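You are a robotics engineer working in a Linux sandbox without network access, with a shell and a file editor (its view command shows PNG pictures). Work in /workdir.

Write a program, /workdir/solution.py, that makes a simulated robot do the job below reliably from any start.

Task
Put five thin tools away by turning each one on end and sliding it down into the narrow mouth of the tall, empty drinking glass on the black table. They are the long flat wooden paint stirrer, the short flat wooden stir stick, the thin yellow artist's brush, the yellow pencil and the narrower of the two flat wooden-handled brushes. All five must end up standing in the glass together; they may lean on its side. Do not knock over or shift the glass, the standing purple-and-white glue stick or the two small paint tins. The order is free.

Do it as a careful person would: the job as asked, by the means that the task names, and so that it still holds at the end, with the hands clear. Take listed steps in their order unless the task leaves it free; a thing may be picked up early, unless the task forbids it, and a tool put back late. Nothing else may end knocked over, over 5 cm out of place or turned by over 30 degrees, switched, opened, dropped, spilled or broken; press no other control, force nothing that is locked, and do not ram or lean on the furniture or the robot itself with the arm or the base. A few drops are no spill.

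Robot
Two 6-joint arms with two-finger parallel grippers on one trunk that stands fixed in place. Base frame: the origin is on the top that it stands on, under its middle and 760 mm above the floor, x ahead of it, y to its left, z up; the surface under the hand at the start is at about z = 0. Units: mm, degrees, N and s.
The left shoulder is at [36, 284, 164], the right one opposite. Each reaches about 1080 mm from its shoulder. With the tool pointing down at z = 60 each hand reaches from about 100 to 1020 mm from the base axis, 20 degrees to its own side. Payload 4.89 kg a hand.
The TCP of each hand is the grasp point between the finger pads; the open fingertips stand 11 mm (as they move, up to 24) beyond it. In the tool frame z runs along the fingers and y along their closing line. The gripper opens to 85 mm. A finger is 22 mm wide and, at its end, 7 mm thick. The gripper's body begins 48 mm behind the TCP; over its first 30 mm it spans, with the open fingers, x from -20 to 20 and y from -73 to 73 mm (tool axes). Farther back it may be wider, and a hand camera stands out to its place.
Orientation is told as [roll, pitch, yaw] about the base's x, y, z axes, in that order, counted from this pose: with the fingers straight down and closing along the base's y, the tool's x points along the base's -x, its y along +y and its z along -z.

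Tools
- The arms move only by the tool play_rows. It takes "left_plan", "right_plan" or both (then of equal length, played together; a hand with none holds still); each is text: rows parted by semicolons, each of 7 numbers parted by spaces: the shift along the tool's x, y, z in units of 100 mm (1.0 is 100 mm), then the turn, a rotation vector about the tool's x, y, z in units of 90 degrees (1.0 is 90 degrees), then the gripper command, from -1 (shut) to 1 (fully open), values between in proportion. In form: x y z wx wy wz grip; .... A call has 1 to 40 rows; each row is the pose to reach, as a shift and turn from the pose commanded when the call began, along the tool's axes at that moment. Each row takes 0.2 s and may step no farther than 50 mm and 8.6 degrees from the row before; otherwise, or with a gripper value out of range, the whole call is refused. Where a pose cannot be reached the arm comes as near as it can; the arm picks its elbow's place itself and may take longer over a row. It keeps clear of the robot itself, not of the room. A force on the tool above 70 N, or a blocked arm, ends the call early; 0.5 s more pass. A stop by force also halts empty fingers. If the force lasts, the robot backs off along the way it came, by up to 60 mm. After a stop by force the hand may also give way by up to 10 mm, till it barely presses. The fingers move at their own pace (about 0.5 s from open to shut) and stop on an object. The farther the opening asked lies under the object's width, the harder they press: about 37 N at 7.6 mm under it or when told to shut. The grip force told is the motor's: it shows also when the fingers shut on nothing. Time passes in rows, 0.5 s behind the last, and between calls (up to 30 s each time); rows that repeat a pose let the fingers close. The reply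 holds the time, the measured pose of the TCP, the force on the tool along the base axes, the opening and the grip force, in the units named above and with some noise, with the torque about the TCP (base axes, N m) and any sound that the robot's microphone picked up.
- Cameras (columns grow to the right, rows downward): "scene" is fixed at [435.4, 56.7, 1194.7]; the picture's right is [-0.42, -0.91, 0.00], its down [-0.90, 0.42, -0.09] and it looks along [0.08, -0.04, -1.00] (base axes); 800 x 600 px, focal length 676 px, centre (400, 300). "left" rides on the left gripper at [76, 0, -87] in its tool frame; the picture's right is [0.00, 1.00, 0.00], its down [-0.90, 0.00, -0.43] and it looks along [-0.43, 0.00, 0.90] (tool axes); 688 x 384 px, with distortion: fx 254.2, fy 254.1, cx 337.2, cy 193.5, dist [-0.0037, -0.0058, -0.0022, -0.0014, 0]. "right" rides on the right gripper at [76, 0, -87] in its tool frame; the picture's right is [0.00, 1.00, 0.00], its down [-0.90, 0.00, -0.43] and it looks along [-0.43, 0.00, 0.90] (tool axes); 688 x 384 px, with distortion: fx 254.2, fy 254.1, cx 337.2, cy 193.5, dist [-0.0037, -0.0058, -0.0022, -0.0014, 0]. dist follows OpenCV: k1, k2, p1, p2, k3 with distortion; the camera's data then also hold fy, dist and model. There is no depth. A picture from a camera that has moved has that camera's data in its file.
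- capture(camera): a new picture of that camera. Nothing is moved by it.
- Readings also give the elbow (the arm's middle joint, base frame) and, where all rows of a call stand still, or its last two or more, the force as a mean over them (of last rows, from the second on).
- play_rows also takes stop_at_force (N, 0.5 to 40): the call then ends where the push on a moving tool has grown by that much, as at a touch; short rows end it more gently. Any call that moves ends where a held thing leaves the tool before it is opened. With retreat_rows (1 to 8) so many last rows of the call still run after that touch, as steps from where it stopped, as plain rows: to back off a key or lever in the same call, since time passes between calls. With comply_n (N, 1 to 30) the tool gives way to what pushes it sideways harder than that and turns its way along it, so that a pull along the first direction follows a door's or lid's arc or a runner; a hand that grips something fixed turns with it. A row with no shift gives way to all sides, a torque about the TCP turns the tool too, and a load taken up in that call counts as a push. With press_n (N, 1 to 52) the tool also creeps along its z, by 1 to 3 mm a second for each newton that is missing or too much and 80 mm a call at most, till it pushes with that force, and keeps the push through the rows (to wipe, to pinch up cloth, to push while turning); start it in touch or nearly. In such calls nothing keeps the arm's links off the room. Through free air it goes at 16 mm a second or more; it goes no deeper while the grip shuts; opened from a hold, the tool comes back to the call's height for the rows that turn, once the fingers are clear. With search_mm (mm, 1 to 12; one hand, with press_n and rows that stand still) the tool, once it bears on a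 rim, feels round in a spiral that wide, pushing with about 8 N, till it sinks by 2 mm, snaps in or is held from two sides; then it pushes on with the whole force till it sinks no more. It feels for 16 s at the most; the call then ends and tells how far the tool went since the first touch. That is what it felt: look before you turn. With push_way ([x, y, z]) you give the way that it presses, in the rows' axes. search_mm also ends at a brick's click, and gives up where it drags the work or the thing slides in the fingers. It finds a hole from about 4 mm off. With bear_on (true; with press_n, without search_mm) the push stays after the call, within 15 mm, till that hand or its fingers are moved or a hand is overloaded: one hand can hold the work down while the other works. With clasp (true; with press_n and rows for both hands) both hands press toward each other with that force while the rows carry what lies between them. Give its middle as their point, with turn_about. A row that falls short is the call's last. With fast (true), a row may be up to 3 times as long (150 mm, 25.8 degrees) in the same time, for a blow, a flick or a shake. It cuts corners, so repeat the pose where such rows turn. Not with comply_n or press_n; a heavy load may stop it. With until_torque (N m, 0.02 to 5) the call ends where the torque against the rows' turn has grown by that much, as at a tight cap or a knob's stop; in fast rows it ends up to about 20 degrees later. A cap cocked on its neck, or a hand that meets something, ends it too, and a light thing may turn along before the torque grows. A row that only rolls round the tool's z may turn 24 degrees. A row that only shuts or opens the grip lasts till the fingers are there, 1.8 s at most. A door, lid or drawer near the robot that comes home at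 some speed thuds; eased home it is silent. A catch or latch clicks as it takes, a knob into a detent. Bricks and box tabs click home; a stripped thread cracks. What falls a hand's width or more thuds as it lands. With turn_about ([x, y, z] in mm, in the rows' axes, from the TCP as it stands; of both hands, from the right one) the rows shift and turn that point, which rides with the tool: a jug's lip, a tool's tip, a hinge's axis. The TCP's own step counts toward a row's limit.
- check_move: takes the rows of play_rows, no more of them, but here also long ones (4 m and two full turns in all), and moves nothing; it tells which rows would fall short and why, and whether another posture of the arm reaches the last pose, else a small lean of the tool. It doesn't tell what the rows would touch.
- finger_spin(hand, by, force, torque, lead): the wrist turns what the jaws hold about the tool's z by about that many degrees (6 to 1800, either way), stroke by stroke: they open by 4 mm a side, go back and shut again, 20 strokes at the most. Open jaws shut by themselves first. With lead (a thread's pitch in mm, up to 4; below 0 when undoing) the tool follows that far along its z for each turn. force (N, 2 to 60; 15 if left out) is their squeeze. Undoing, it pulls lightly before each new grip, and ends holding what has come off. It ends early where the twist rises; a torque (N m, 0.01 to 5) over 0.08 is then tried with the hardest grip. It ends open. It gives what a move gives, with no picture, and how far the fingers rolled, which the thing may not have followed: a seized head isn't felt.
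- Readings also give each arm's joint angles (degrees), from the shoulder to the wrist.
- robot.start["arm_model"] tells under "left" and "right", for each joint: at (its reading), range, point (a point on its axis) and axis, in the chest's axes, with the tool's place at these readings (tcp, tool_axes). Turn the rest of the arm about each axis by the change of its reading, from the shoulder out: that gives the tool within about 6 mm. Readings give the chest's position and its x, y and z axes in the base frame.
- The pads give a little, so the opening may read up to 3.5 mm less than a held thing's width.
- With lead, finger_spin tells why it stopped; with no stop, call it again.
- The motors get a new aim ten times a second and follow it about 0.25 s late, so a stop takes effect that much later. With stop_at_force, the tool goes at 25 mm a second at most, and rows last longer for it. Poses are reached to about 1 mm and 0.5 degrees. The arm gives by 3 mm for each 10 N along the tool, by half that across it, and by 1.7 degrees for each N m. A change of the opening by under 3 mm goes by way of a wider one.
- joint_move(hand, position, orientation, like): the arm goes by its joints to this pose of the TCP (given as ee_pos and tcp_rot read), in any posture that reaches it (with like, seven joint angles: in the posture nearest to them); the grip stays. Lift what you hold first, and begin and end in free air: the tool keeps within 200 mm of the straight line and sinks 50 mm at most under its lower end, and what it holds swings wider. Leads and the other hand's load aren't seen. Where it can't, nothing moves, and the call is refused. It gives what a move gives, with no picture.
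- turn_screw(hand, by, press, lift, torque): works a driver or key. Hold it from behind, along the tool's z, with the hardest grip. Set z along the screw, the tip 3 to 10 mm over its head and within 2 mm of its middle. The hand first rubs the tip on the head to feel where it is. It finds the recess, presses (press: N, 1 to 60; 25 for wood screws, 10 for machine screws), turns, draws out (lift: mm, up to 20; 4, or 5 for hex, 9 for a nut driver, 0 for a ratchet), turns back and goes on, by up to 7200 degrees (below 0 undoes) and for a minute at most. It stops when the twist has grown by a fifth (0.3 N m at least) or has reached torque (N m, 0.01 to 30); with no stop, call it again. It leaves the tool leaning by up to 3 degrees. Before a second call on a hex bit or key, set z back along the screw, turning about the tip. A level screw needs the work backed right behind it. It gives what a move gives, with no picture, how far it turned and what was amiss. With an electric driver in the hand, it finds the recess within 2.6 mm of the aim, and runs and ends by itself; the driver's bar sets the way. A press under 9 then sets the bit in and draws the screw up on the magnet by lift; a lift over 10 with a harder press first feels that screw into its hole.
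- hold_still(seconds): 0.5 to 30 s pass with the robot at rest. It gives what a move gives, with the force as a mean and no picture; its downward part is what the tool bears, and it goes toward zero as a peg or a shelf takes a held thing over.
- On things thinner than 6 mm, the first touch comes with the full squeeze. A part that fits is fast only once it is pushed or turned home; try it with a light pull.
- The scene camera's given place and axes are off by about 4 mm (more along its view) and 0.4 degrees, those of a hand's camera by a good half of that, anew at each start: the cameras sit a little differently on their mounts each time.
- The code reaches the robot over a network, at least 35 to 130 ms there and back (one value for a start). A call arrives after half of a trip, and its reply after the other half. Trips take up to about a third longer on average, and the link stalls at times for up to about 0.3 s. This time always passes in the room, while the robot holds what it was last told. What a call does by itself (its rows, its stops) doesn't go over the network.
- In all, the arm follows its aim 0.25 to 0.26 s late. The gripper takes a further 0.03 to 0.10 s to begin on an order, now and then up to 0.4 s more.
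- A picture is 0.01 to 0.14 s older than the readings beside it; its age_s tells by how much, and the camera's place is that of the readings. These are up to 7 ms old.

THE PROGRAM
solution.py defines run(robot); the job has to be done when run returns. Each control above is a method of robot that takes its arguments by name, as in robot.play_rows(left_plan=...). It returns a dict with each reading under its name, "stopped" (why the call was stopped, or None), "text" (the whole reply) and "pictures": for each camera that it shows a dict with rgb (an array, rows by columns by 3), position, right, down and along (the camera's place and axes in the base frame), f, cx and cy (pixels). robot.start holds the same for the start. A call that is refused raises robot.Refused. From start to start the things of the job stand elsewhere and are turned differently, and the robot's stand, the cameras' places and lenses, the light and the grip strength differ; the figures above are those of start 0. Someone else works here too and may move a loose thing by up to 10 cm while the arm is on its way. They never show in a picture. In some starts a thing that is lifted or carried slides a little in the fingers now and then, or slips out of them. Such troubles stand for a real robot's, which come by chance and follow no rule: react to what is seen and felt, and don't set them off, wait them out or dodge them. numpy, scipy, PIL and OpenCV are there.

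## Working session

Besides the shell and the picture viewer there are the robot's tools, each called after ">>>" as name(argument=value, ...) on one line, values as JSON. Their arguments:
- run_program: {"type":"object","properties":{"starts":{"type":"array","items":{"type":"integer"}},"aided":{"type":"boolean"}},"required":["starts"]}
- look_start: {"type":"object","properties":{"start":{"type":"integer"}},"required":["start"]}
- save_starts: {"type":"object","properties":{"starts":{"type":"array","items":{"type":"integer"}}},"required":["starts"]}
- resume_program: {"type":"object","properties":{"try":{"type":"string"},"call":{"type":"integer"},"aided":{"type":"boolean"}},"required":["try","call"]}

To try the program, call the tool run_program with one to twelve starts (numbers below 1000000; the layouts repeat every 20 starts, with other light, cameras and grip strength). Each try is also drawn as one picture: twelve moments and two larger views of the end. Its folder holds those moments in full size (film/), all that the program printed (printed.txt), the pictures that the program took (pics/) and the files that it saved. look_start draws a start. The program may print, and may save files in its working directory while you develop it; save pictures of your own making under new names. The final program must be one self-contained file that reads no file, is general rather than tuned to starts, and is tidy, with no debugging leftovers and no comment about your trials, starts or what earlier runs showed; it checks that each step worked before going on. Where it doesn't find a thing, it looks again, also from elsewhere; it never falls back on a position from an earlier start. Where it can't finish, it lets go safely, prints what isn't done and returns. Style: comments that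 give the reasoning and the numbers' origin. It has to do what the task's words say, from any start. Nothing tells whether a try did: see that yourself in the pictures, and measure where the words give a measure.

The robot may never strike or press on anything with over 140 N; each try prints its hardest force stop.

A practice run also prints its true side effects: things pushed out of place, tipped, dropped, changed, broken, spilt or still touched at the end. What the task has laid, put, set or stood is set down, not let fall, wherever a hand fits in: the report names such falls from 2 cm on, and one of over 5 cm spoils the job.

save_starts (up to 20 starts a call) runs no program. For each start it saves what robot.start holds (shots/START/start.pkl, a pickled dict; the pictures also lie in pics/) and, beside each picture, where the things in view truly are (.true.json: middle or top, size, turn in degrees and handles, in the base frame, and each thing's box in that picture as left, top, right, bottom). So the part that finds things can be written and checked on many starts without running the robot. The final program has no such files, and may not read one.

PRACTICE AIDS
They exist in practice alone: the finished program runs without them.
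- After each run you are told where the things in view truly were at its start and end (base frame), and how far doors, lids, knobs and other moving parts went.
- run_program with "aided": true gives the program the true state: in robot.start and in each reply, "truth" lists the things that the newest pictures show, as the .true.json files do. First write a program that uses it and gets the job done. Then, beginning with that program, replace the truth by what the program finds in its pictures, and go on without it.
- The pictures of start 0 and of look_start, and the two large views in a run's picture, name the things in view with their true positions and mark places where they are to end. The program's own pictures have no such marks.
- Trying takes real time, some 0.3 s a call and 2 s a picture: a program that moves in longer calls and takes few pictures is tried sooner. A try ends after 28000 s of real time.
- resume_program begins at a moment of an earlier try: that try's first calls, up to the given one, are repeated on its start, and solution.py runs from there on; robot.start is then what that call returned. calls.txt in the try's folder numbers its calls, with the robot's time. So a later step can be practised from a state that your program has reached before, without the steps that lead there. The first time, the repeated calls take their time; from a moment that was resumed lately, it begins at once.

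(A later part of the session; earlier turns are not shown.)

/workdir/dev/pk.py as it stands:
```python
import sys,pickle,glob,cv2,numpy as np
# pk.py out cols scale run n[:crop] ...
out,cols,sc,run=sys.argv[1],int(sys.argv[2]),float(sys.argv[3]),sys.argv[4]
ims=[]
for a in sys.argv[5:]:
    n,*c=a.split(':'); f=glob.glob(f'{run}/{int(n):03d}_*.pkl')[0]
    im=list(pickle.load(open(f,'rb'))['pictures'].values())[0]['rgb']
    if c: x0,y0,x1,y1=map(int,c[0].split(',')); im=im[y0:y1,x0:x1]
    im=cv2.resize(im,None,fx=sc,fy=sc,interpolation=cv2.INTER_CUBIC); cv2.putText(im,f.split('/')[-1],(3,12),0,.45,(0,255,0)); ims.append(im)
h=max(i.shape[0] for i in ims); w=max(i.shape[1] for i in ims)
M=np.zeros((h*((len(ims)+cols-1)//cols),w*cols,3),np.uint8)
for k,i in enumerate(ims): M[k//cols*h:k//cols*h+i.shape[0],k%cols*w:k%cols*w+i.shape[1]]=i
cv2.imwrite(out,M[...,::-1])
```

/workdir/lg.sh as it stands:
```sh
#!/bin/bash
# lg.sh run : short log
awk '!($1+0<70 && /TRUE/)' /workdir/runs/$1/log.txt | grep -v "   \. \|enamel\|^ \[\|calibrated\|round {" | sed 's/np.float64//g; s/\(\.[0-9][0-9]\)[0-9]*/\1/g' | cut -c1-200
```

>>> run_program(starts=[1,2,3,4,5,6], aided=true)

```text
start 1: the program ran to its end; ended at 506 s after 226 calls; force stops 0; side effects: none; picture: runs/006_start1/film.png
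truly, at the start (base frame, mm): wooden paint paddle middle [500.0, 230.0, 74.0], turned -90.0 degrees; tall glass middle [583.0, 87.0, 75.0], turned 68.0 degrees; round display stand middle [604.0, -166.0, 34.0], turned -90.0 degrees; yellow artist brush middle [375.0, -164.0, 42.0], turned 0.0 degrees; pencil middle [707.0, 258.0, 4.0], turned -159.0 degrees; narrow chip brush middle [382.0, -188.0, 46.0], turned -6.0 degrees; wooden stir stick middle [830.0, 50.0, 73.0], turned -90.0 degrees; glue stick middle [978.0, 176.0, 49.0], turned 74.0 degrees; brown jar lid middle [661.0, -140.0, 185.0], turned -89.0 degrees; gold paint flip lid middle [611.0, -222.0, 159.0], turned to -0.0 degrees (shut 0.0, open 150.0); pearl paint flip lid middle [585.0, -268.0, 159.0], turned to -0.0 degrees (shut 0.0, open 150.0); silver glitter paint flip lid middle [589.0, -88.0, 159.0], turned to -0.0 degrees (shut 0.0, open 150.0); black bottle cap middle [611.0, -222.0, 148.0], turned -98.0 degrees; black bottle cap middle [586.0, -268.0, 148.0], turned -86.0 degrees; gold glitter paint flip lid middle [565.0, -57.0, 159.0], turned to -0.0 degrees (shut 0.0, open 150.0); black bottle cap middle [589.0, -88.0, 148.0], turned -76.0 degrees
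truly, at the end (base frame, mm): wooden paint paddle middle [564.0, 99.0, 139.0], turned -42.0 degrees; tall glass middle [583.0, 87.0, 75.0], turned 68.0 degrees; round display stand middle [604.0, -166.0, 34.0], turned -90.0 degrees; yellow artist brush middle [581.0, 68.0, 103.0], turned -48.0 degrees; pencil middle [599.0, 98.0, 100.0], turned 172.0 degrees; narrow chip brush middle [596.0, 80.0, 111.0], turned -31.0 degrees; wooden stir stick middle [603.0, 77.0, 89.0], turned 153.0 degrees; glue stick middle [978.0, 176.0, 49.0], turned 74.0 degrees; old picture on canvas middle [365.0, 485.0, 9.0], turned -90.0 degrees; pearl paint flip lid middle [585.0, -268.0, 159.0], turned to -0.0 degrees (shut 0.0, open 150.0); black bottle cap middle [586.0, -268.0, 148.0], turned -86.0 degrees; white rag middle [418.0, -351.0, 10.0]; rinsing jar middle [500.0, -630.0, 58.0], turned -90.0 degrees; wide chip brush middle [383.0, -233.0, 42.0], turned -10.0 degrees; silver paint flip lid middle [630.0, -285.0, 159.0], turned to -0.0 degrees (shut 0.0, open 150.0); black bottle cap middle [630.0, -285.0, 148.0], turned -70.0 degrees
truly, parts that move: gold paint flip lid turns from 0 (shut) to 150 (open) degrees: -0 at the start, -0 to -0 on the way, -0 at the end; pearl paint flip lid turns from 0 (shut) to 150 (open) degrees: -0 at the start, -0 to -0 on the way, -0 at the end; silver glitter paint flip lid turns from 0 (shut) to 150 (open) degrees: -0 at the start, -0 to -0 on the way, -0 at the end; gold glitter paint flip lid turns from 0 (shut) to 150 (open) degrees: -0 at the start, -0 to -0 on the way, -0 at the end; silver paint flip lid turns from 0 (shut) to 150 (open) degrees: -0 at the start, -0 to -0 on the way, -0 at the end
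all five tools stand in the glass

start 2: the program ran to its end; ended at 563 s after 247 calls; force stops 0; side effects: none; picture: runs/006_start2/film.png
truly, at the start (base frame, mm): wooden paint paddle middle [450.0, 230.0, 74.0], turned -90.0 degrees; tall glass middle [530.0, 120.0, 75.0], turned -90.0 degrees; round display stand middle [554.0, -166.0, 34.0], turned -90.0 degrees; yellow artist brush middle [325.0, -164.0, 42.0], turned 0.0 degrees; pencil middle [875.0, 117.0, 4.0], turned 173.0 degrees; narrow chip brush middle [332.0, -188.0, 46.0], turned -6.0 degrees; wooden stir stick middle [780.0, 50.0, 73.0], turned -90.0 degrees; glue stick middle [911.0, 203.0, 49.0], turned -4.0 degrees; silver glitter paint flip lid middle [539.0, -88.0, 159.0], turned to -0.0 degrees (shut 0.0, open 150.0); gold glitter paint flip lid middle [515.0, -57.0, 159.0], turned to -0.0 degrees (shut 0.0, open 150.0); brown jar lid middle [611.0, -140.0, 185.0], turned -89.0 degrees; black bottle cap middle [539.0, -88.0, 148.0], turned -76.0 degrees; black bottle cap middle [515.0, -57.0, 148.0], turned -93.0 degrees; gold paint flip lid middle [561.0, -222.0, 159.0], turned to -0.0 degrees (shut 0.0, open 150.0); pearl paint flip lid middle [535.0, -268.0, 159.0], turned to -0.0 degrees (shut 0.0, open 150.0); black bottle cap middle [561.0, -222.0, 148.0], turned -98.0 degrees
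truly, at the end (base frame, mm): wooden paint paddle middle [511.0, 133.0, 139.0], turned -37.0 degrees; tall glass middle [530.0, 120.0, 75.0], turned -90.0 degrees; round display stand middle [554.0, -166.0, 34.0], turned -90.0 degrees; yellow artist brush middle [536.0, 105.0, 103.0], turned -15.0 degrees; pencil middle [546.0, 124.0, 99.0], turned 141.0 degrees; narrow chip brush middle [534.0, 113.0, 110.0], turned -42.0 degrees; wooden stir stick middle [549.0, 109.0, 89.0], turned 154.0 degrees; glue stick middle [911.0, 203.0, 49.0], turned -4.0 degrees; pearl paint flip lid middle [535.0, -268.0, 159.0], turned to -0.0 degrees (shut 0.0, open 150.0); black bottle cap middle [536.0, -268.0, 148.0], turned -86.0 degrees; old picture on canvas middle [315.0, 485.0, 9.0], turned -90.0 degrees; silver paint flip lid middle [580.0, -285.0, 159.0], turned to -0.0 degrees (shut 0.0, open 150.0); black bottle cap middle [580.0, -285.0, 148.0], turned -70.0 degrees; rinsing jar middle [450.0, -630.0, 58.0], turned -90.0 degrees; white rag middle [368.0, -351.0, 10.0]; pearl paint bottle middle [536.0, -268.0, 107.0], turned -86.0 degrees
truly, parts that move: silver glitter paint flip lid turns from 0 (shut) to 150 (open) degrees: -0 at the start, -0 to -0 on the way, -0 at the end; gold glitter paint flip lid turns from 0 (shut) to 150 (open) degrees: -0 at the start, -0 to -0 on the way, -0 at the end; gold paint flip lid turns from 0 (shut) to 150 (open) degrees: -0 at the start, -0 to -0 on the way, -0 at the end; pearl paint flip lid turns from 0 (shut) to 150 (open) degrees: -0 at the start, -0 to -0 on the way, -0 at the end; silver paint flip lid turns from 0 (shut) to 150 (open) degrees: -0 at the start, -0 to -0 on the way, -0 at the end
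narrow brush: the fingers find no room to take it
narrow brush: the fingers find no room to take it
narrow brush: the fingers find no room to take it
all five tools stand in the glass

start 3: the program ran to its end; ended at 514 s after 231 calls; force stops 0; side effects: none; picture: runs/006_start3/film.png
truly, at the start (base frame, mm): wooden paint paddle middle [500.0, 180.0, 74.0], turned -90.0 degrees; tall glass middle [600.0, 174.0, 75.0], turned -51.0 degrees; round display stand middle [604.0, -216.0, 34.0], turned -90.0 degrees; yellow artist brush middle [375.0, -214.0, 42.0], turned 0.0 degrees; pencil middle [764.0, 187.0, 4.0], turned -88.0 degrees; narrow chip brush middle [382.0, -238.0, 46.0], turned -6.0 degrees; wooden stir stick middle [830.0, 0.0, 73.0], turned -90.0 degrees; glue stick middle [827.0, 134.0, 49.0], turned 66.0 degrees; gold glitter paint flip lid middle [565.0, -107.0, 159.0], turned to -0.0 degrees (shut 0.0, open 150.0); silver glitter paint flip lid middle [589.0, -138.0, 159.0], turned to -0.0 degrees (shut 0.0, open 150.0); black bottle cap middle [565.0, -107.0, 148.0], turned -93.0 degrees; black bottle cap middle [589.0, -138.0, 148.0], turned -76.0 degrees; brown jar lid middle [661.0, -190.0, 185.0], turned -89.0 degrees; gold paint flip lid middle [611.0, -272.0, 159.0], turned to -0.0 degrees (shut 0.0, open 150.0); gold glitter paint bottle middle [565.0, -107.0, 107.0], turned -93.0 degrees; black bottle cap middle [611.0, -272.0, 148.0], turned -98.0 degrees
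truly, at the end (base frame, mm): wooden paint paddle middle [581.0, 186.0, 139.0], turned -21.0 degrees; tall glass middle [600.0, 174.0, 75.0], turned -51.0 degrees; round display stand middle [604.0, -216.0, 34.0], turned -90.0 degrees; yellow artist brush middle [594.0, 155.0, 103.0], turned -74.0 degrees; pencil middle [612.0, 191.0, 100.0], turned -150.0 degrees; narrow chip brush middle [614.0, 167.0, 111.0], turned -34.0 degrees; wooden stir stick middle [620.0, 164.0, 89.0], turned 153.0 degrees; glue stick middle [827.0, 134.0, 49.0], turned 66.0 degrees; pearl paint flip lid middle [585.0, -318.0, 159.0], turned to -0.0 degrees (shut 0.0, open 150.0); black bottle cap middle [585.0, -318.0, 148.0], turned -86.0 degrees; old picture on canvas middle [365.0, 435.0, 9.0], turned -90.0 degrees; wide chip brush middle [383.0, -284.0, 42.0], turned -10.0 degrees; silver paint flip lid middle [630.0, -335.0, 159.0], turned to -0.0 degrees (shut 0.0, open 150.0); white rag middle [418.0, -401.0, 10.0]; black bottle cap middle [630.0, -335.0, 148.0], turned -70.0 degrees; gold paint flip lid middle [611.0, -272.0, 159.0], turned to -0.0 degrees (shut 0.0, open 150.0)
truly, parts that move: gold glitter paint flip lid turns from 0 (shut) to 150 (open) degrees: -0 at the start, -0 to -0 on the way, -0 at the end; silver glitter paint flip lid turns from 0 (shut) to 150 (open) degrees: -0 at the start, -0 to -0 on the way, -0 at the end; gold paint flip lid turns from 0 (shut) to 150 (open) degrees: -0 at the start, -0 to -0 on the way, -0 at the end; pearl paint flip lid turns from 0 (shut) to 150 (open) degrees: -0 at the start, -0 to -0 on the way, -0 at the end; silver paint flip lid turns from 0 (shut) to 150 (open) degrees: -0 at the start, -0 to -0 on the way, -0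 at the end
all five tools stand in the glass

start 4: the program ran to its end; ended at 511 s after 223 calls; force stops 0; side effects: none; picture: runs/006_start4/film.png
truly, at the start (base frame, mm): wooden paint paddle middle [500.0, 230.0, 74.0], turned -90.0 degrees; tall glass middle [580.0, 120.0, 75.0], turned -90.0 degrees; round display stand middle [604.0, -166.0, 34.0], turned -90.0 degrees; yellow artist brush middle [375.0, -164.0, 42.0], turned 0.0 degrees; pencil middle [722.0, 205.0, 4.0], turned -68.0 degrees; narrow chip brush middle [382.0, -188.0, 46.0], turned -6.0 degrees; wooden stir stick middle [830.0, 50.0, 73.0], turned -90.0 degrees; glue stick middle [1067.0, 247.0, 49.0], turned 156.0 degrees; gold glitter paint flip lid middle [565.0, -57.0, 159.0], turned to -0.0 degrees (shut 0.0, open 150.0); silver glitter paint flip lid middle [589.0, -88.0, 159.0], turned to -0.0 degrees (shut 0.0, open 150.0); pearl paint flip lid middle [585.0, -268.0, 159.0], turned to -0.0 degrees (shut 0.0, open 150.0); gold paint flip lid middle [611.0, -222.0, 159.0], turned to -0.0 degrees (shut 0.0, open 150.0); black bottle cap middle [565.0, -57.0, 148.0], turned -93.0 degrees; black bottle cap middle [589.0, -88.0, 148.0], turned -76.0 degrees; brown jar lid middle [661.0, -140.0, 185.0], turned -89.0 degrees; black bottle cap middle [586.0, -268.0, 148.0], turned -86.0 degrees
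truly, at the end (base frame, mm): wooden paint paddle middle [561.0, 132.0, 139.0], turned -41.0 degrees; tall glass middle [580.0, 120.0, 75.0], turned -90.0 degrees; round display stand middle [604.0, -166.0, 34.0], turned -90.0 degrees; yellow artist brush middle [579.0, 102.0, 103.0], turned -54.0 degrees; pencil middle [591.0, 138.0, 100.0], turned -138.0 degrees; narrow chip brush middle [593.0, 113.0, 111.0], turned -32.0 degrees; glue stick middle [1067.0, 247.0, 49.0], turned 156.0 degrees; old picture on canvas middle [365.0, 485.0, 9.0], turned -90.0 degrees; pearl paint flip lid middle [585.0, -268.0, 159.0], turned to -0.0 degrees (shut 0.0, open 150.0); black bottle cap middle [586.0, -268.0, 148.0], turned -86.0 degrees; white rag middle [418.0, -351.0, 10.0]; rinsing jar middle [500.0, -630.0, 58.0], turned -90.0 degrees; wide chip brush middle [383.0, -234.0, 42.0], turned -10.0 degrees; silver paint flip lid middle [630.0, -285.0, 159.0], turned to -0.0 degrees (shut 0.0, open 150.0); black bottle cap middle [630.0, -285.0, 148.0], turned -70.0 degrees; small white canvas middle [300.0, -675.0, 9.0], turned -90.0 degrees
truly, parts that move: gold glitter paint flip lid turns from 0 (shut) to 150 (open) degrees: -0 at the start, -0 to -0 on the way, -0 at the end; silver glitter paint flip lid turns from 0 (shut) to 150 (open) degrees: -0 at the start, -0 to -0 on the way, -0 at the end; pearl paint flip lid turns from 0 (shut) to 150 (open) degrees: -0 at the start, -0 to -0 on the way, -0 at the end; gold paint flip lid turns from 0 (shut) to 150 (open) degrees: -0 at the start, -0 to -0 on the way, -0 at the end; silver paint flip lid turns from 0 (shut) to 150 (open) degrees: -0 at the start, -0 to -0 on the way, -0 at the end
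all five tools stand in the glass

start 5: the program ran to its end; ended at 93 s after 41 calls; force stops 0; side effects: none; picture: runs/006_start5/film.png
truly, at the start (base frame, mm): wooden paint paddle middle [450.0, 280.0, 74.0], turned -90.0 degrees; tall glass middle [563.0, 265.0, 75.0], turned 159.0 degrees; round display stand middle [554.0, -116.0, 34.0], turned -90.0 degrees; yellow artist brush middle [325.0, -114.0, 42.0], turned 0.0 degrees; pencil middle [783.0, 171.0, 4.0], turned 10.0 degrees; narrow chip brush middle [332.0, -138.0, 46.0], turned -6.0 degrees; wooden stir stick middle [780.0, 100.0, 73.0], turned -90.0 degrees; glue stick middle [931.0, 179.0, 49.0], turned 122.0 degrees; pearl paint flip lid middle [535.0, -218.0, 159.0], turned to -0.0 degrees (shut 0.0, open 150.0); gold paint flip lid middle [561.0, -172.0, 159.0], turned to -0.0 degrees (shut 0.0, open 150.0); brown jar lid middle [611.0, -90.0, 185.0], turned -89.0 degrees; black bottle cap middle [536.0, -218.0, 148.0], turned -86.0 degrees; black bottle cap middle [561.0, -172.0, 148.0], turned -98.0 degrees; silver glitter paint flip lid middle [539.0, -38.0, 159.0], turned to -0.0 degrees (shut 0.0, open 150.0); silver paint flip lid middle [580.0, -235.0, 159.0], turned to -0.0 degrees (shut 0.0, open 150.0); gold glitter paint flip lid middle [515.0, -7.0, 159.0], turned to -0.0 degrees (shut 0.0, open 150.0)
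truly, at the end (base frame, mm): wooden paint paddle middle [450.0, 280.0, 74.0], turned -90.0 degrees; tall glass middle [563.0, 265.0, 75.0], turned 159.0 degrees; round display stand middle [554.0, -116.0, 34.0], turned -90.0 degrees; yellow artist brush middle [325.0, -114.0, 42.0], turned 0.0 degrees; pencil middle [783.0, 171.0, 4.0], turned 10.0 degrees; narrow chip brush middle [332.0, -138.0, 46.0], turned -6.0 degrees; wooden stir stick middle [780.0, 100.0, 73.0], turned -90.0 degrees; glue stick middle [931.0, 179.0, 49.0], turned 122.0 degrees; rinsing jar middle [450.0, -580.0, 58.0], turned -90.0 degrees; old picture on canvas middle [315.0, 535.0, 9.0], turned -90.0 degrees; pearl paint flip lid middle [535.0, -218.0, 159.0], turned to -0.0 degrees (shut 0.0, open 150.0); black bottle cap middle [536.0, -218.0, 148.0], turned -86.0 degrees; silver paint flip lid middle [580.0, -235.0, 159.0], turned to -0.0 degrees (shut 0.0, open 150.0); black bottle cap middle [580.0, -235.0, 148.0], turned -70.0 degrees; white rag middle [368.0, -301.0, 10.0]; small enamel tin middle [450.0, 280.0, 36.0], turned -90.0 degrees
truly, parts that move: pearl paint flip lid turns from 0 (shut) to 150 (open) degrees: -0 at the start, -0 to -0 on the way, -0 at the end; gold paint flip lid turns from 0 (shut) to 150 (open) degrees: -0 at the start, -0 to -0 on the way, -0 at the end; silver glitter paint flip lid turns from 0 (shut) to 150 (open) degrees: -0 at the start, -0 to -0 on the way, -0 at the end; silver paint flip lid turns from 0 (shut) to 150 (open) degrees: -0 at the start, -0 to -0 on the way, -0 at the end; gold glitter paint flip lid turns from 0 (shut) to 150 (open) degrees: -0 at the start, -0 to -0 on the way, -0 at the end
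stopped: the left camera has no place to look from
not in the glass: stir stick, narrow brush, artist's brush, pencil, paint stirrer

start 6: the program ran to its end; ended at 473 s after 225 calls; force stops 0; side effects: none; picture: runs/006_start6/film.png
truly, at the start (base frame, mm): wooden paint paddle middle [500.0, 180.0, 74.0], turned -90.0 degrees; tall glass middle [580.0, 70.0, 75.0], turned -90.0 degrees; round display stand middle [604.0, -216.0, 34.0], turned -90.0 degrees; yellow artist brush middle [375.0, -214.0, 42.0], turned 0.0 degrees; pencil middle [748.0, 216.0, 4.0], turned 151.0 degrees; narrow chip brush middle [382.0, -238.0, 46.0], turned -6.0 degrees; wooden stir stick middle [830.0, 0.0, 73.0], turned -90.0 degrees; glue stick middle [925.0, 68.0, 49.0], turned -163.0 degrees; gold glitter paint flip lid middle [565.0, -107.0, 159.0], turned to -0.0 degrees (shut 0.0, open 150.0); silver glitter paint flip lid middle [589.0, -138.0, 159.0], turned to -0.0 degrees (shut 0.0, open 150.0); black bottle cap middle [565.0, -107.0, 148.0], turned -93.0 degrees; black bottle cap middle [589.0, -138.0, 148.0], turned -76.0 degrees; brown jar lid middle [661.0, -190.0, 185.0], turned -89.0 degrees; gold paint flip lid middle [611.0, -272.0, 159.0], turned to -0.0 degrees (shut 0.0, open 150.0); pearl paint flip lid middle [585.0, -318.0, 159.0], turned to -0.0 degrees (shut 0.0, open 150.0); black bottle cap middle [611.0, -272.0, 148.0], turned -98.0 degrees
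truly, at the end (base frame, mm): wooden paint paddle middle [561.0, 82.0, 139.0], turned -38.0 degrees; tall glass middle [580.0, 70.0, 75.0], turned -90.0 degrees; round display stand middle [604.0, -216.0, 34.0], turned -90.0 degrees; yellow artist brush middle [578.0, 51.0, 103.0], turned -50.0 degrees; pencil middle [596.0, 81.0, 99.0], turned 170.0 degrees; narrow chip brush middle [593.0, 62.0, 111.0], turned -29.0 degrees; glue stick middle [925.0, 68.0, 49.0], turned -163.0 degrees; pearl paint flip lid middle [585.0, -318.0, 159.0], turned to -0.0 degrees (shut 0.0, open 150.0); black bottle cap middle [586.0, -318.0, 148.0], turned -86.0 degrees; old picture on canvas middle [365.0, 435.0, 9.0], turned -90.0 degrees; wide chip brush middle [384.0, -283.0, 42.0], turned -10.0 degrees; white rag middle [418.0, -401.0, 10.0]; silver paint flip lid middle [630.0, -335.0, 159.0], turned to -0.0 degrees (shut 0.0, open 150.0); black bottle cap middle [630.0, -335.0, 148.0], turned -70.0 degrees; gold paint flip lid middle [611.0, -272.0, 159.0], turned to -0.0 degrees (shut 0.0, open 150.0); pearl paint bottle middle [586.0, -318.0, 107.0], turned -86.0 degrees
truly, parts that move: gold glitter paint flip lid turns from 0 (shut) to 150 (open) degrees: -0 at the start, -0 to -0 on the way, -0 at the end; silver glitter paint flip lid turns from 0 (shut) to 150 (open) degrees: -0 at the start, -0 to -0 on the way, -0 at the end; gold paint flip lid turns from 0 (shut) to 150 (open) degrees: -0 at the start, -0 to -0 on the way, -0 at the end; pearl paint flip lid turns from 0 (shut) to 150 (open) degrees: -0 at the start, -0 to -0 on the way, -0 at the end; silver paint flip lid turns from 0 (shut) to 150 (open) degrees: -0 at the start, -0 to -0 on the way, -0 at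 the end
all five tools stand in the glass
```

```bash
cd /workdir; tail -qn1 runs/006*/log.txt; grep -H SETBACK runs/006*/log.txt
```

```text
 506.3 real 965.6423971652985 cpu 60.20786518
 562.6 real 1081.6486327648163 cpu 87.02902143
 514.0 real 921.5919995307922 cpu 64.683775493
 510.7 real 932.458131313324 cpu 59.558115058
  92.8 real 112.84206581115723 cpu 6.206992269
 472.8 real 824.9986832141876 cpu 56.763623925
runs/006_start2/log.txt: 165.1 SETBACK the fingers find no room to take it
runs/006_start2/log.txt: 179.9 SETBACK the fingers find no room to take it
runs/006_start2/log.txt: 194.8 SETBACK the fingers find no room to take it
```

```bash
cd /workdir; grep -v TRUE runs/006_start5/log.txt | sed 's/np.float64//g' | tail -22 | cut -c1-420; ./lg.sh 006_start2 | sed -n 1,200p | grep -v "TRUE\|standing" | sed -n 1,75p
```

```text
  26.2    . 10 r swing<travel<survey 21 [361.5, -124.9, 219.1] [0.0, 25.3, 9.9] 85.1 [-0.8, 0.1, -0.3] 
  30.9    . 12 r swing<travel<park<survey 20 [329.8, -469.9, 400.7] [0.1, -0.1, 0.1] 85.1 [0.0, -0.2, 0.7] 
  33.9    . 13 l swing<travel<survey 11 [474.6, 330.8, 312.1] [0.0, 0.0, 0.0] 85.2 [-0.1, 1.3, -0.1] 
  36.8    . 15 l swing<travel<survey 11 [724.1, 342.8, 313.2] [-0.2, 0.1, 10.2] 85.2 [-0.1, -0.1, 0.1] 
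  42.2    . 17 l swing<travel<survey 23 [800.4, 254.6, 294.1] [0.1, 0.2, -90.3] 85.2 [0.6, 0.9, -0.3] 
  46.7    . 19 l swing<travel<survey 19 [808.6, 63.6, 307.4] [0.1, -9.9, -10.0] 85.2 [0.7, -0.2, -0.4] 
  51.2    . 21 l swing<travel<survey 19 [619.5, 99.9, 300.4] [-0.1, 9.7, -89.7] 85.2 [1.3, 0.2, -0.3] 
  59.2    . 23 l swing<travel<survey 36 [586.4, 72.0, 313.5] [0.0, -0.1, 69.8] 85.2 [0.2, -0.4, 0.0] 
  63.1    . 25 l swing<travel<survey 16 [494.2, 79.2, 312.9] [-0.1, -0.2, 0.0] 85.2 [0.6, 0.2, -0.2] 
  65.8    . 27 l swing<travel<survey 10 [351.0, -108.1, 280.1] [0.2, 10.0, -30.0] 85.2 [0.1, -0.4, -0.3] 
  65.8 calibrated [ 0.14 -0.48  2.97  0.74  0.39 -0.09] [ 2.06  0.19 -1.98  0.84 -0.83  0.42]
  65.8 round {'stand': [array([ 556., -116.])], 'cup': [array([636., 448.]), array([536., 418.]), array([536., 518.]), array([636., 566.])], 'tin': [array([780., 100.]), array([450., 280.])], 'glue': [array([928., 180.])], 'glass': [array([562., 264.]), array([500., 314.]), array([ 374., -438.])]}
  74.7    . 29 l swing<travel<look_at<find_glass<survey 18 [571.9, 263.2, 246.7] [-0.2, -4.9, 0.0] 85.2 [-0.8, -0.6, 1.0] 
  77.2    . 31 l swing<travel<look_at<find_glass<survey 9 [607.8, 228.2, 229.5] [26.2, 16.4, 7.9] 85.2 [-0.2, -0.4, 0.0] 
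  80.6    . 33 l swing<travel<look_at<find_glass<survey 13 [609.2, 301.0, 228.9] [-26.1, 16.3, -8.1] 85.2 [0.1, -0.3, -0.6] 
  80.6 glass [563.37 265.32] [0.06 0.05 0.48]
  83.2    . 35 l swing<travel<look_at<find_glass<survey 9 [507.1, 314.5, 246.5] [0.2, -5.2, 0.2] 85.2 [0.2, 0.4, -0.5] 
  85.8    . 37 l swing<travel<look_at<find_glass<survey 9 [546.0, 276.8, 227.9] [25.9, 16.2, 7.7] 85.2 [0.1, 0.1, -0.1] 
  89.2    . 39 l swing<travel<look_at<find_glass<survey 13 [546.1, 351.8, 229.2] [-26.0, 16.5, -7.7] 85.2 [-0.3, -0.2, 0.6] 
  89.2 glass [508.39 318.52] [0.08 0.   0.03]
  92.8    . 41 l swing<travel<park<withdraw 14 [329.3, 470.0, 399.5] [-0.1, 0.1, 0.0] 85.2 [-0.3, 0.4, -0.4] 
  92.8 real 112.84206581115723 cpu 6.206992269
  79.2 glass [530.37 119.83] [0.35 0.31 0.45]
  79.2 spot stir stick 0.67 False mid [780.   50.3  72.9] yaw 89.8 tilt -0.2  || true [780.0, 50.0, 73.0] -90.0 0
  79.2 spot narrow brush 0.41 False mid [ 331.9 -187.8   47.1] yaw -5.6 tilt 26.1  || true [332.0, -188.0, 46.0] -6.0 26
  79.2 wide 0.38 mid [ 335.7 -232.6   44.8] yaw -10.2 tilt 22.7 [-0.03  0.9   0.44]
  79.2 spot artist's brush 0.5 False mid [ 324.8 -163.6   41.5] yaw 0.6 tilt 28.4  || true [325.0, -164.0, 42.0] 0.0 26
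  79.2 spot pencil 0.59 False mid [877.5 116.9   3.8] yaw 173.4 tilt -0.6  || true [875.0, 117.0, 4.0] 173.0 0
  79.2 spot paint stirrer 0.6 False mid [449.9 230.6  73.8] yaw 90.0 tilt 0.2  || true [450.0, 230.0, 74.0] -90.0 0
  79.2 ===== stir stick
 103.8 close stir stick 0.67 mid [779.9  49.6  72.4] yaw 90.0 tilt 0.6  || true [780.0, 50.0, 73.0] -90.0 0
 103.8 grasp True True 62 154 10 6 cover 9.1 drop 4.4 ((24.07), (51.73))
 107.1 last look 0.37 0.36 [-0.22  0.37  0.    0.09  0.37  0.  ]
 107.1 final lie mid [779.9  49.8  72.3] yaw 90.0 tilt 0.3  || true [780.0, 50.0, 73.0] -90.0 0
 112.9 down False [-0.3  -0.08 -0.37] [-1.1 -0.5 -0.4]
 114.2 shut 18.1 18.0 [-0.8 -0.1  0. ]
 115.4 lifted 0.55 (0.66, 'mid [779.1  49.1 126.3] yaw 90.5 tilt -0.6  || true [779.0, 49.0, 124.0] -89.0 0')
 115.4 way in 0.0 ab [[13.   -0.  ]
 129.3 in hand 0.4 [0.3, 0.55] [-0.98 -1.    2.68 -0.97  0.01  1.95] mid [552.9 106.6 247.9] yaw -24.0 tilt 86.2  || true [554.0, 106.0, 249.0] 159.0 86
 129.3 way in 0.0 ab [[13.   -0.  ]
 141.8 inserted False [ 0.67 -0.2   3.26] [ 0.8  0.5 -0.6] mid [546.7 110.7  92.1] yaw -29.3 tilt 86.2  || true [548.0, 110.0, 93.0] 155.0 86
 150.9 glass after [530.63 120.01] [0.66]
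 150.9 newcomer stir stick 0.55 False mid [548.  110.2  90.5] yaw -28.6 tilt 85.3  || true [549.0, 109.0, 89.0] 155.0 86
 150.9 ===== narrow brush
 165.1 close narrow brush 0.44 mid [ 331.8 -188.    46.3] yaw -5.6 tilt 25.2  || true [332.0, -188.0, 46.0] -6.0 26
 165.1 close wide brush 0.4 mid [ 334.8 -232.    46.5] yaw -9.7 tilt 24.0
 165.1 close artist's brush 0.55 mid [ 324.8 -163.5   42.3] yaw 0.2 tilt 27.4  || true [325.0, -164.0, 42.0] 0.0 26
 165.1 SETBACK the fingers find no room to take it
 173.4 ===== narrow brush
 179.9 close narrow brush 0.43 mid [ 331.9 -187.8   46.6] yaw -5.6 tilt 25.2  || true [332.0, -188.0, 46.0] -6.0 26
 179.9 close wide brush 0.41 mid [ 334.9 -231.8   46.8] yaw -9.7 tilt 23.9
 179.9 close artist's brush 0.56 mid [ 324.8 -163.3   42.6] yaw 0.4 tilt 27.4  || true [325.0, -164.0, 42.0] 0.0 26
 179.9 SETBACK the fingers find no room to take it
 188.4 ===== narrow brush
 194.8 close narrow brush 0.43 mid [ 332.  -188.    46.4] yaw -5.6 tilt 25.3  || true [332.0, -188.0, 46.0] -6.0 26
 194.8 close wide brush 0.41 mid [ 334.9 -231.8   46.4] yaw -9.7 tilt 23.8
 194.8 close artist's brush 0.56 mid [ 324.8 -163.4   42.3] yaw 0.4 tilt 27.3  || true [325.0, -164.0, 42.0] 0.0 26
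 194.8 SETBACK the fingers find no room to take it
 202.6 ===== artist's brush
 211.0 close artist's brush 0.57 mid [ 324.7 -163.5   42.2] yaw 0.4 tilt 27.3  || true [325.0, -164.0, 42.0] 0.0 26
 211.0 close narrow brush 0.4 mid [ 331.8 -187.6   46.6] yaw -6.1 tilt 25.9  || true [332.0, -188.0, 46.0] -6.0 26
 211.0 grasp True True 76 178 3.5 1.4 cover 4.0 drop 0.0 ((3.25), (7.85))
 218.8 last look 0.56 0.51 [ 0.51 -0.14  0.27  0.52  0.63  0.24]
 218.8 final lie mid [ 325.  -163.3   42.3] yaw 0.6 tilt 27.2  || true [325.0, -164.0, 42.0] 0.0 26
 224.1 down False [ 0.04  0.18 -0.1 ] [0.  0.  0.2]
 225.5 shut 9.2 8.72 [ 0.4 -0.6  0.4]
 226.6 lifted 0.48 (0.6, 'mid [ 314.1 -161.6   87.4] yaw 0.2 tilt 23.4  || true [312.0, -162.0, 89.0] 1.0 26')
 226.6 way in 0.0 ab [[ -4.   -13.  ]
 238.8 in hand 0.5 [0.49, 0.51] [-1.47 -0.04  1.48 -1.44 -0.59 -1.54] mid [519.5  91.9 278.5] yaw -81.2 tilt 85.5  || true [519.0, 92.0, 278.0] -77.0 87
 238.8 way in 0.0 ab [[ -4.   -13.  ]
 249.7 inserted True [ 0.99 -1.    0.13] [-0.1 -0.3  0.7] mid [521.1 103.8 103.9] yaw -92.5 tilt 86.3  || true [521.0, 104.0, 104.0] -90.0 88
 260.6 glass after [530.54 120.15] [0.63]
 260.6 newcomer artist's brush 0.52 False mid [536.2 105.3 101.9] yaw -14.9 tilt 80.2  || true [536.0, 105.0, 103.0] -15.0 80
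 260.6 ===== pencil
 279.6 close pencil 0.59 mid [876.8 116.6   3.7] yaw 173.8 tilt -0.7  || true [875.0, 117.0, 4.0] 173.0 0
 279.6 grasp False False 90 82.0 3.4 6 cover 22.0 drop 79.0 ((44.32), (13.05))
 289.3 last look 0.55 0.51 [ 2.55 -0.29  0.    2.47 -1.04  0.  ]
 289.3 final lie mid [876.6 116.3   4.3] yaw -6.3 tilt 1.0  || true [875.0, 117.0, 4.0] 173.0 0
 297.9 down True [-0.38 -0.42 -0.3 ] [-0.6  0.3  0.3]
 300.2 shut 7.3 7.8 [-0.2  0.9  0. ]
 301.3 lifted 0.39 (0.58, 'mid [873.6 116.5  64.7] yaw -6.3 tilt -5.1  || true [875.0, 116.0, 54.0] 174.0 3')
 301.3 lay down mid [724.  168.    3.9] yaw 13.7 tilt 0.0  || true [875.0, 116.0, 54.0] 174.0 3
 310.0 laid True [ 0.34 -0.28  0.1 ] [ 0.7 -0.8  0.2]
 318.6 close pencil 0.59 mid [724.3 167.9   3.4] yaw -166.3 tilt -1.2  || true [723.0, 167.0, 4.0] -166.0 3
 318.6 grasp True False 76 164.0 3.4 6 cover 14.5 drop 0.0 ((70.28), (22.46))
 321.6 last look 0.68 0.68 [-0.22  0.19  0.   -0.2   0.11  0.  ]
 321.6 final lie mid [723.9 167.9   3.6] yaw 13.8 tilt 1.3  || true [723.0, 167.0, 4.0] -166.0 3
 330.2 down True [-0.   -0.39 -0.45] [0.3 1.3 0.1]
 332.5 shut 7.8 7.76 [-0.4 -0.3  1.4]
 333.7 lifted 0.66 (0.66, 'mid [724.1 168.2  55.4] yaw 13.6 tilt -1.2  || true [723.0, 167.0, 54.0] -166.0 1')
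 333.7 way in 0.0 ab [[-4.   14.  ]
 345.3 in hand 0.61 [0.59, 0.58] [-0.31 -0.41  0.42 -0.3  -0.11  0.36] mid [551.  140.8 301.1] yaw 23.0 tilt 85.8  || true [551.0, 140.0, 300.0] -155.0 88
 345.3 way in 0.0 ab [[-4.   14.  ]
 360.9 inserted True [-0.2   0.59  0.98] [ 0.2 -0.1  0.2] mid [538.8 136.5 100.8] yaw 21.0 tilt 86.3  || true [539.0, 136.0, 100.0] -159.0 88
 371.5 glass after [530.34 120.13] [0.63]
 371.5 newcomer pencil 0.54 False mid [545.  125.3  98. ] yaw -37.5 tilt 79.2  || true [546.0, 124.0, 99.0] 141.0 80
 371.5 ===== paint stirrer
```

```bash
cd /workdir; for s in 1 3 4 6; do echo start $s; ./lg.sh 006_start$s | grep "in hand\|last look\|inserted\|newcomer\|down \|glass \[" | cut -c1-105; done
```

```text
start 1
  79.9 glass [584.05  87.16] [0.31 0.22 0.79]
 110.5 last look 0.34 0.33 [-0.24 -0.03  0.    0.47 -0.03 -0.  ]
 116.9 down False [-0.8   0.56  0.58] [-1.  -0.3 -0.6]
 133.0 in hand 0.4 [0.34, 0.48] [-0.89 -0.73  1.08 -0.89 -0.02  0.53] mid [608.2  75.7 247.3] yaw -25.1 t
 144.7 inserted False [0.73 0.91 5.68] [-0.5  0.1 -0.3] mid [600.2  79.1  94.5] yaw -30.7 tilt 86.3  || t
 153.9 newcomer stir stick 0.51 False mid [601.9  77.7  90.6] yaw -32.0 tilt 85.5  || true [603.0, 77.0, 
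 186.1 last look 0.37 0.37 [ 0.37 -0.29  0.2   0.4  -0.01  0.19]
 194.7 down True [-0.76  0.7   0.95] [-0.8  0.4  0.1]
 198.2 lay down mid [328. -12.   3.] yaw -105.5 tilt 0.0  || true [371.0, -186.0, 94.0] -5.0 26
 230.6 last look 0.33 0.31 [-0.91 -0.36  0.   -0.15 -0.57 -0.  ]
 239.6 down True [ 0.11  0.6  -0.95] [0.1 0.6 0.4]
 257.3 in hand 0.34 [0.31, 0.37] [-0.99  0.02  0.63 -0.95  0.05  4.59] mid [602.6  76.3 286.1] yaw -25.5 
 272.2 inserted True [-0.86  0.68  1.11] [-0.6  0.4  0. ] mid [593.2  82.3 111.8] yaw -28.5 tilt 85.6  ||
 282.6 newcomer narrow brush 0.39 False mid [595.9  80.2 111.9] yaw -35.0 tilt 83.3  || true [596.0, 80.0
 305.3 last look 0.52 0.46 [0.95 0.38 0.49 0.95 0.02 0.49]
 312.6 down False [-0.17 -0.68  0.29] [ 0.1 -0.7 -0.2]
 327.2 in hand 0.59 [0.63, 0.54] [ 0.17 -0.53  1.98  0.18 -0.96  0.07] mid [573.8  56.3 321.1] yaw -81.9 
 340.8 inserted True [-0.64 -0.37  0.89] [ 0.1 -0.3  1.5] mid [573.5  71.5 104.7] yaw -89.2 tilt 86.1  ||
 351.4 newcomer artist's brush 0.52 False mid [581.7  67.9 102.1] yaw -47.3 tilt 82.3  || true [581.0, 68
 370.1 last look 0.69 0.64 [ 0.89 -1.93 -0.    0.28 -0.32 -0.  ]
 376.7 down True [ 0.3  -0.66 -0.35] [0.  0.4 0.1]
 391.4 in hand 0.63 [0.62, 0.57] [-0.25 -0.68  0.93 -0.24 -0.09 -0.51] mid [605.6 108.6 318.2] yaw 21.4 t
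 405.8 inserted True [-0.29 -1.24  2.11] [0.1 0.  0.8] mid [592.1 102.6 101.9] yaw 28.0 tilt 86.4  || tru
 416.4 newcomer pencil 0.54 False mid [598.9  98.9  97.8] yaw -10.6 tilt 82.1  || true [599.0, 98.0, 100.
 438.4 last look 0.65 0.63 [ 0.    0.02  0.    0.52  0.02 -0.  ]
 446.3 down False [-0.11  0.55 -0.11] [ 0.1 -1.1  0.5]
 462.0 in hand 0.39 [0.41, 0.36] [-0.22 -0.04 -0.66 -0.22 -0.24 -2.02] mid [566.1  98.6 358.2] yaw 144.1 
 479.6 inserted True [ 1.06 -1.39  0.54] [-0.7  0.9  0.3] mid [569.8  94.9 139.4] yaw 147.7 tilt 87.3  ||
 489.8 newcomer paint stirrer 0.46 False mid [564.   99.4 140.2] yaw 138.3 tilt 84.9  || true [564.0, 99.
start 3
  80.0 glass [600.53 174.45] [0.19 0.27 0.45]
 110.6 last look 0.3 0.3 [-0.22 -0.08  0.   -0.09 -0.08  0.  ]
 119.2 down False [1.04 0.39 1.11] [-0.5 -0.2  0. ]
 137.5 in hand 0.33 [0.29, 0.39] [-1.37 -1.1   2.6  -1.37 -0.12  1.82] mid [620.6 158.4 248.6] yaw -24.4 
 153.4 inserted False [ 1.36 -0.73  3.72] [-0.2  0.  -0.2] mid [617.5 164.8  92.6] yaw -29.8 tilt 86.2  |
 163.9 newcomer stir stick 0.55 False mid [618.4 164.5  90.5] yaw -31.2 tilt 86.0  || true [620.0, 164.0,
 189.8 last look 0.4 0.39 [ 0.11  0.42  0.04  0.06 -0.18  0.03]
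 194.9 down False [ 0.38 -1.02 -0.91] [-0.5 -0.1  0.3]
 197.8 lay down mid [346. -66.   3.] yaw 74.5 tilt 0.0  || true [370.0, -237.0, 93.0] -6.0 26
 222.3 last look 0.4 0.39 [-0.52 -0.29  0.   -0.24 -0.37  0.  ]
 230.1 down True [ 0.11  0.65 -1.25] [-0.5  0.4  0.6]
 248.3 in hand 0.34 [0.3, 0.39] [-0.83 -0.26  1.79 -0.82  0.03  4.29] mid [620.3 165.7 287.8] yaw -28.0 t
 264.1 inserted True [0.78 0.69 0.25] [-0.4  0.   0.5] mid [611.1 169.4 111. ] yaw -30.3 tilt 85.6  || tr
 274.2 newcomer narrow brush 0.43 False mid [613.1 167.3 112.1] yaw -34.4 tilt 84.1  || true [614.0, 167.
 296.9 last look 0.56 0.52 [0.38 0.42 0.2  0.38 0.56 0.21]
 303.0 down False [-0.68 -2.12  0.4 ] [ 0.1 -0.4  0. ]
 318.4 in hand 0.55 [0.57, 0.52] [-0.34  0.26  2.53 -0.31 -0.02 -0.36] mid [593.5 143.7 325.4] yaw -76.9 
 334.9 inserted True [ 1.23 -1.72 -0.76] [-0.8  0.1  1.1] mid [591.5 157.7 103.1] yaw -92.4 tilt 86.3  ||
 345.9 newcomer artist's brush 0.47 False mid [593.6 155.3 102.7] yaw -75.2 tilt 84.3  || true [594.0, 15
 368.4 last look 0.64 0.59 [ 1.06  1.   -0.   -0.95  0.92  0.  ]
 374.9 down True [ 1.26  0.63 -0.45] [-0.3  0.7  0.2]
 393.4 in hand 0.61 [0.6, 0.57] [ 0.75 -0.04  1.25  0.76 -0.07  0.2 ] mid [620.6 196.  319.4] yaw 23.0 ti
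 409.4 inserted True [ 1.4  -0.39  1.45] [0.1 0.  1.2] mid [610.2 190.5 101.3] yaw 25.8 tilt 86.5  || tru
 419.8 newcomer pencil 0.52 False mid [611.3 192.1  97.8] yaw 20.4 tilt 84.7  || true [611.0, 190.0, 100.
 444.5 last look 0.67 0.63 [-0.72 -0.81  0.    0.25 -0.8   0.  ]
 453.1 down False [-0.13 -1.61 -0.98] [0.1 0.2 0.4]
 469.7 in hand 0.43 [0.44, 0.42] [-1.32  1.27  0.09 -1.32  0.55 -0.5 ] mid [582.3 186.6 354.4] yaw 149.5 
 486.6 inserted False [ 1.69 -1.37 -0.97] [ 0.5  0.7 -0.1] mid [588.1 182.1 137.9] yaw 140.6 tilt 87.8  |
 496.7 newcomer paint stirrer 0.47 False mid [580.1 186.1 139.8] yaw 157.3 tilt 84.8  || true [581.0, 186
start 4
  83.8 glass [533.14 426.89] [0.04 0.1  0.05]
  94.1 glass [580.61 120.31] [0.38 0.27 0.46]
 125.2 last look 0.35 0.35 [-0.12  0.42 -0.    0.18  0.42 -0.  ]
 134.1 down False [0.55 0.1  0.71] [-0.3  0.1 -1.1]
 150.6 in hand 0.41 [0.36, 0.49] [-0.85 -0.02  0.07 -0.84 -0.02  1.69] mid [602.8 106.2 246.1] yaw -33.8 
 162.5 inserted False [0.24 0.64 2.84] [-0.2  0.1  0.2] mid [596.1 111.5  91.7] yaw -36.3 tilt 86.2  || t
 171.8 newcomer stir stick 0.55 False mid [598.  110.8  90.6] yaw -31.2 tilt 84.6  || true [598.0, 110.0,
 196.4 last look 0.34 0.29 [0.24 0.91 0.1  0.2  0.42 0.09]
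 204.8 down False [-0.54 -0.52 -0.77] [-0.5 -1.1  0.6]
 207.4 lay down mid [328. -12.   3.] yaw 74.8 tilt 0.0  || true [372.0, -188.0, 95.0] -5.0 26
 231.8 last look 0.37 0.32 [-0.78 -0.85  0.    0.62 -1.23 -0.  ]
 238.8 down True [ 0.1   0.89 -1.05] [-1.   0.2  0.8]
 256.8 in hand 0.36 [0.34, 0.38] [-0.27 -0.5   1.15 -0.25 -0.01  3.98] mid [599.6 109.4 287.2] yaw -22.1 
 268.9 inserted True [0.34 0.6  0.93] [-0.4 -0.1  1. ] mid [590.7 115.7 111.7] yaw -27.5 tilt 85.8  || tr
 279.2 newcomer narrow brush 0.41 False mid [593.  113.3 112.3] yaw -36.3 tilt 83.7  || true [593.0, 113.
 302.5 last look 0.56 0.53 [ 0.55  0.47  0.28  0.55 -0.01  0.28]
 307.8 down False [ 0.1  -1.39 -0.61] [ 0.3 -0.5  0.1]
 322.3 in hand 0.57 [0.62, 0.49] [-0.67  0.47  0.73 -0.66 -0.02 -1.24] mid [572.1  89.6 323.9] yaw -81.6 
 338.1 inserted True [0.95 0.2  0.34] [0.4 0.9 0.5] mid [571.7 105.3 104.1] yaw -89.3 tilt 86.2  || true 
 348.8 newcomer artist's brush 0.52 False mid [578.6 101.9 102.1] yaw -54.4 tilt 82.0  || true [579.0, 10
 372.9 last look 0.65 0.62 [-1.67 -0.19  0.   -0.36  0.35  0.  ]
 379.8 down True [ 0.11 -0.36 -0.15] [ 0.1  0.1 -0.1]
 399.6 in hand 0.59 [0.59, 0.55] [ 1.14  0.04 -0.11  1.14  0.01 -0.9 ] mid [602.7 141.7 320.2] yaw 18.6 t
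 412.6 inserted True [0.39 0.86 3.38] [-0.3 -0.3 -0.1] mid [589.4 137.4 103.2] yaw 23.1 tilt 86.5  || tru
 423.4 newcomer pencil 0.52 False mid [590.5 138.6  97.8] yaw 30.8 tilt 85.8  || true [590.0, 137.0, 100.
 446.2 last look 0.62 0.6 [-0.79 -0.19 -0.   -0.14 -0.19 -0.  ]
 453.2 down False [-0.52  0.16  1.19] [-0.1 -0.2  0.1]
 469.4 in hand 0.41 [0.43, 0.39] [ 0.53 -0.   -0.4   0.56 -0.19 -4.06] mid [561.9 131.2 356. ] yaw 148.1 
 484.9 inserted True [ 0.35 -2.32  0.97] [-1.   0.4  1. ] mid [566.8 126.9 139.9] yaw 142.2 tilt 87.8  ||
 495.6 newcomer paint stirrer 0.47 False mid [560.2 132.4 140.5] yaw 140.3 tilt 84.9  || true [561.0, 132
start 6
  78.4 glass [580.02  70.48] [0.27 0.19 0.57]
 109.0 last look 0.32 0.3 [-0.45 -0.16  0.   -0.1  -0.16  0.  ]
 116.5 down False [ 0.96  1.3  -0.52] [ 0.4 -0.3 -0.6]
 132.3 in hand 0.45 [0.35, 0.6] [-1.03 -2.83  2.51 -1.01  0.01  2.22] mid [601.3  54.9 250.3] yaw -16.3 t
 145.7 inserted False [-0.91  1.05  2.45] [-0.8 -0.4 -0.3] mid [594.6  62.6  91.3] yaw -30.1 tilt 86.2  |
 154.5 newcomer stir stick 0.59 False mid [597.1  62.8  90.2] yaw -22.2 tilt 84.8  || true [598.0, 62.0, 
 177.5 last look 0.42 0.4 [ 0.26  0.25  0.11  0.18 -0.5   0.11]
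 185.6 down False [0.37 0.2  0.52] [ 0.4 -0.3  0.2]
 188.1 lay down mid [346. -66.   3.] yaw 74.3 tilt 0.0  || true [372.0, -238.0, 92.0] -6.0 26
 212.1 last look 0.42 0.39 [-0.91  0.03  0.    0.7  -0.42 -0.  ]
 220.2 down True [ 0.18  0.43 -1.25] [0.9 0.5 1.1]
 236.1 in hand 0.38 [0.34, 0.42] [-0.14 -0.24  2.12 -0.14  0.01  3.47] mid [600.1  58.8 288.9] yaw -31.9 
 251.4 inserted True [ 0.29 -0.79  0.93] [ 0.4  0.1 -0.1] mid [590.   64.  111.7] yaw -30.5 tilt 85.7  ||
 261.5 newcomer narrow brush 0.44 False mid [592.7  62.5 112. ] yaw -32.9 tilt 84.0  || true [593.0, 62.0
 281.0 last look 0.53 0.51 [-0.08  1.04 -0.06 -0.09  0.33 -0.05]
 285.1 down False [ 0.81 -0.24  0.85] [-0.1  0.5 -0.8]
 298.5 in hand 0.57 [0.59, 0.55] [-0.31 -0.21  0.15 -0.3  -0.25 -0.42] mid [567.4  39.3 321.8] yaw -85.7 
 313.9 inserted True [ 0.7  -1.22  0.1 ] [ 0.1  0.4 -0.1] mid [570.9  54.2 103.9] yaw -88.8 tilt 86.3  ||
 324.4 newcomer artist's brush 0.52 False mid [577.2  51.2 102.4] yaw -50.9 tilt 82.7  || true [578.0, 51
 342.1 last look 0.7 0.69 [-0.11 -0.12  0.   -0.12 -0.13  0.  ]
 350.7 down True [-0.25 -0.06 -0.55] [ 1.2  0.1 -0.2]
 365.0 in hand 0.61 [0.58, 0.62] [-0.01 -0.02  0.65 -0.01 -0.19  0.12] mid [601.2  92.3 316.5] yaw 18.7 t
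 380.9 inserted True [-0.16 -1.83  1.36] [ 0.6  0.9 -0.1] mid [588.3  85.5 101.2] yaw 28.4 tilt 86.3  || 
 391.0 newcomer pencil 0.55 False mid [595.1  81.4  98. ] yaw -12.0 tilt 81.4  || true [596.0, 81.0, 99.0
 412.9 last look 0.69 0.67 [-0.17 -0.51  0.   -0.02 -0.51  0.  ]
 418.4 down False [-0.21 -0.56  0.62] [-0.5 -0.5  1.1]
 433.7 in hand 0.45 [0.41, 0.5] [-0.94  1.35 -0.41 -0.93  0.15  0.91] mid [557.7  83.5 358.2] yaw 155.2 t
 446.3 inserted True [ 1.02 -1.85 -0.76] [-0.9 -0.1 -0.5] mid [566.9  77.5 138.2] yaw 142.3 tilt 87.8  ||
 456.3 newcomer paint stirrer 0.51 False mid [560.5  83.1 140. ] yaw 142.0 tilt 85.3  || true [561.0, 83.
```

```bash
cd /workdir; python3 dev/pk.py pics/a.png 4 3.4 runs/006_start5 30:270,90,410,230 32:270,90,410,230 34:270,90,410,230 36:270,90,410,230; python3 dev/pk.py pics/b.png 4 3.4 runs/006_start3 30:270,90,410,230 32:270,90,410,230 34:270,90,410,230; python3 -c "
import cv2,numpy as np
cv2.imwrite('pics/a.png',np.vstack([cv2.imread('pics/a.png'),cv2.imread('pics/b.png')]))"; grep -n "pencil" runs/003_start0/printed.txt | grep -o "TRUTH [a-z ]*\|('pencil', [^)]*)" | paste - - | uniq -f2 | cut -c1-120 | head -30
```

```text
TRUTH wooden stir stick 	('pencil', [683.0, 106.0, 4.0], 48.0, 0, [0.0, 8.0])
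TRUTH lifted 	('pencil', [683.0, 106.0, 4.0], 48.0, 0, [0.0, 8.0])
TRUTH yellow artist brush 	('pencil', [683.0, 106.0, 4.0], 48.0, 0, [0.0, 8.0])
TRUTH lifted 	('pencil', [683.0, 106.0, 4.0], 48.0, 0, [0.0, 8.0])
TRUTH pencil 	('pencil', [780.0, 82.0, 4.0], 45.0, 126, [-2.0, 9.0])
TRUTH narrow chip brush 	('pencil', [780.0, 82.0, 4.0], 45.0, 126, [-2.0, 9.0])
TRUTH lifted 	('pencil', [780.0, 82.0, 4.0], 45.0, 126, [-2.0, 9.0])
TRUTH wooden paint paddle 	('pencil', [780.0, 82.0, 4.0], 45.0, 126, [-2.0, 9.0])
TRUTH lifted 	('pencil', [780.0, 82.0, 4.0], 45.0, 126, [-2.0, 9.0])
```

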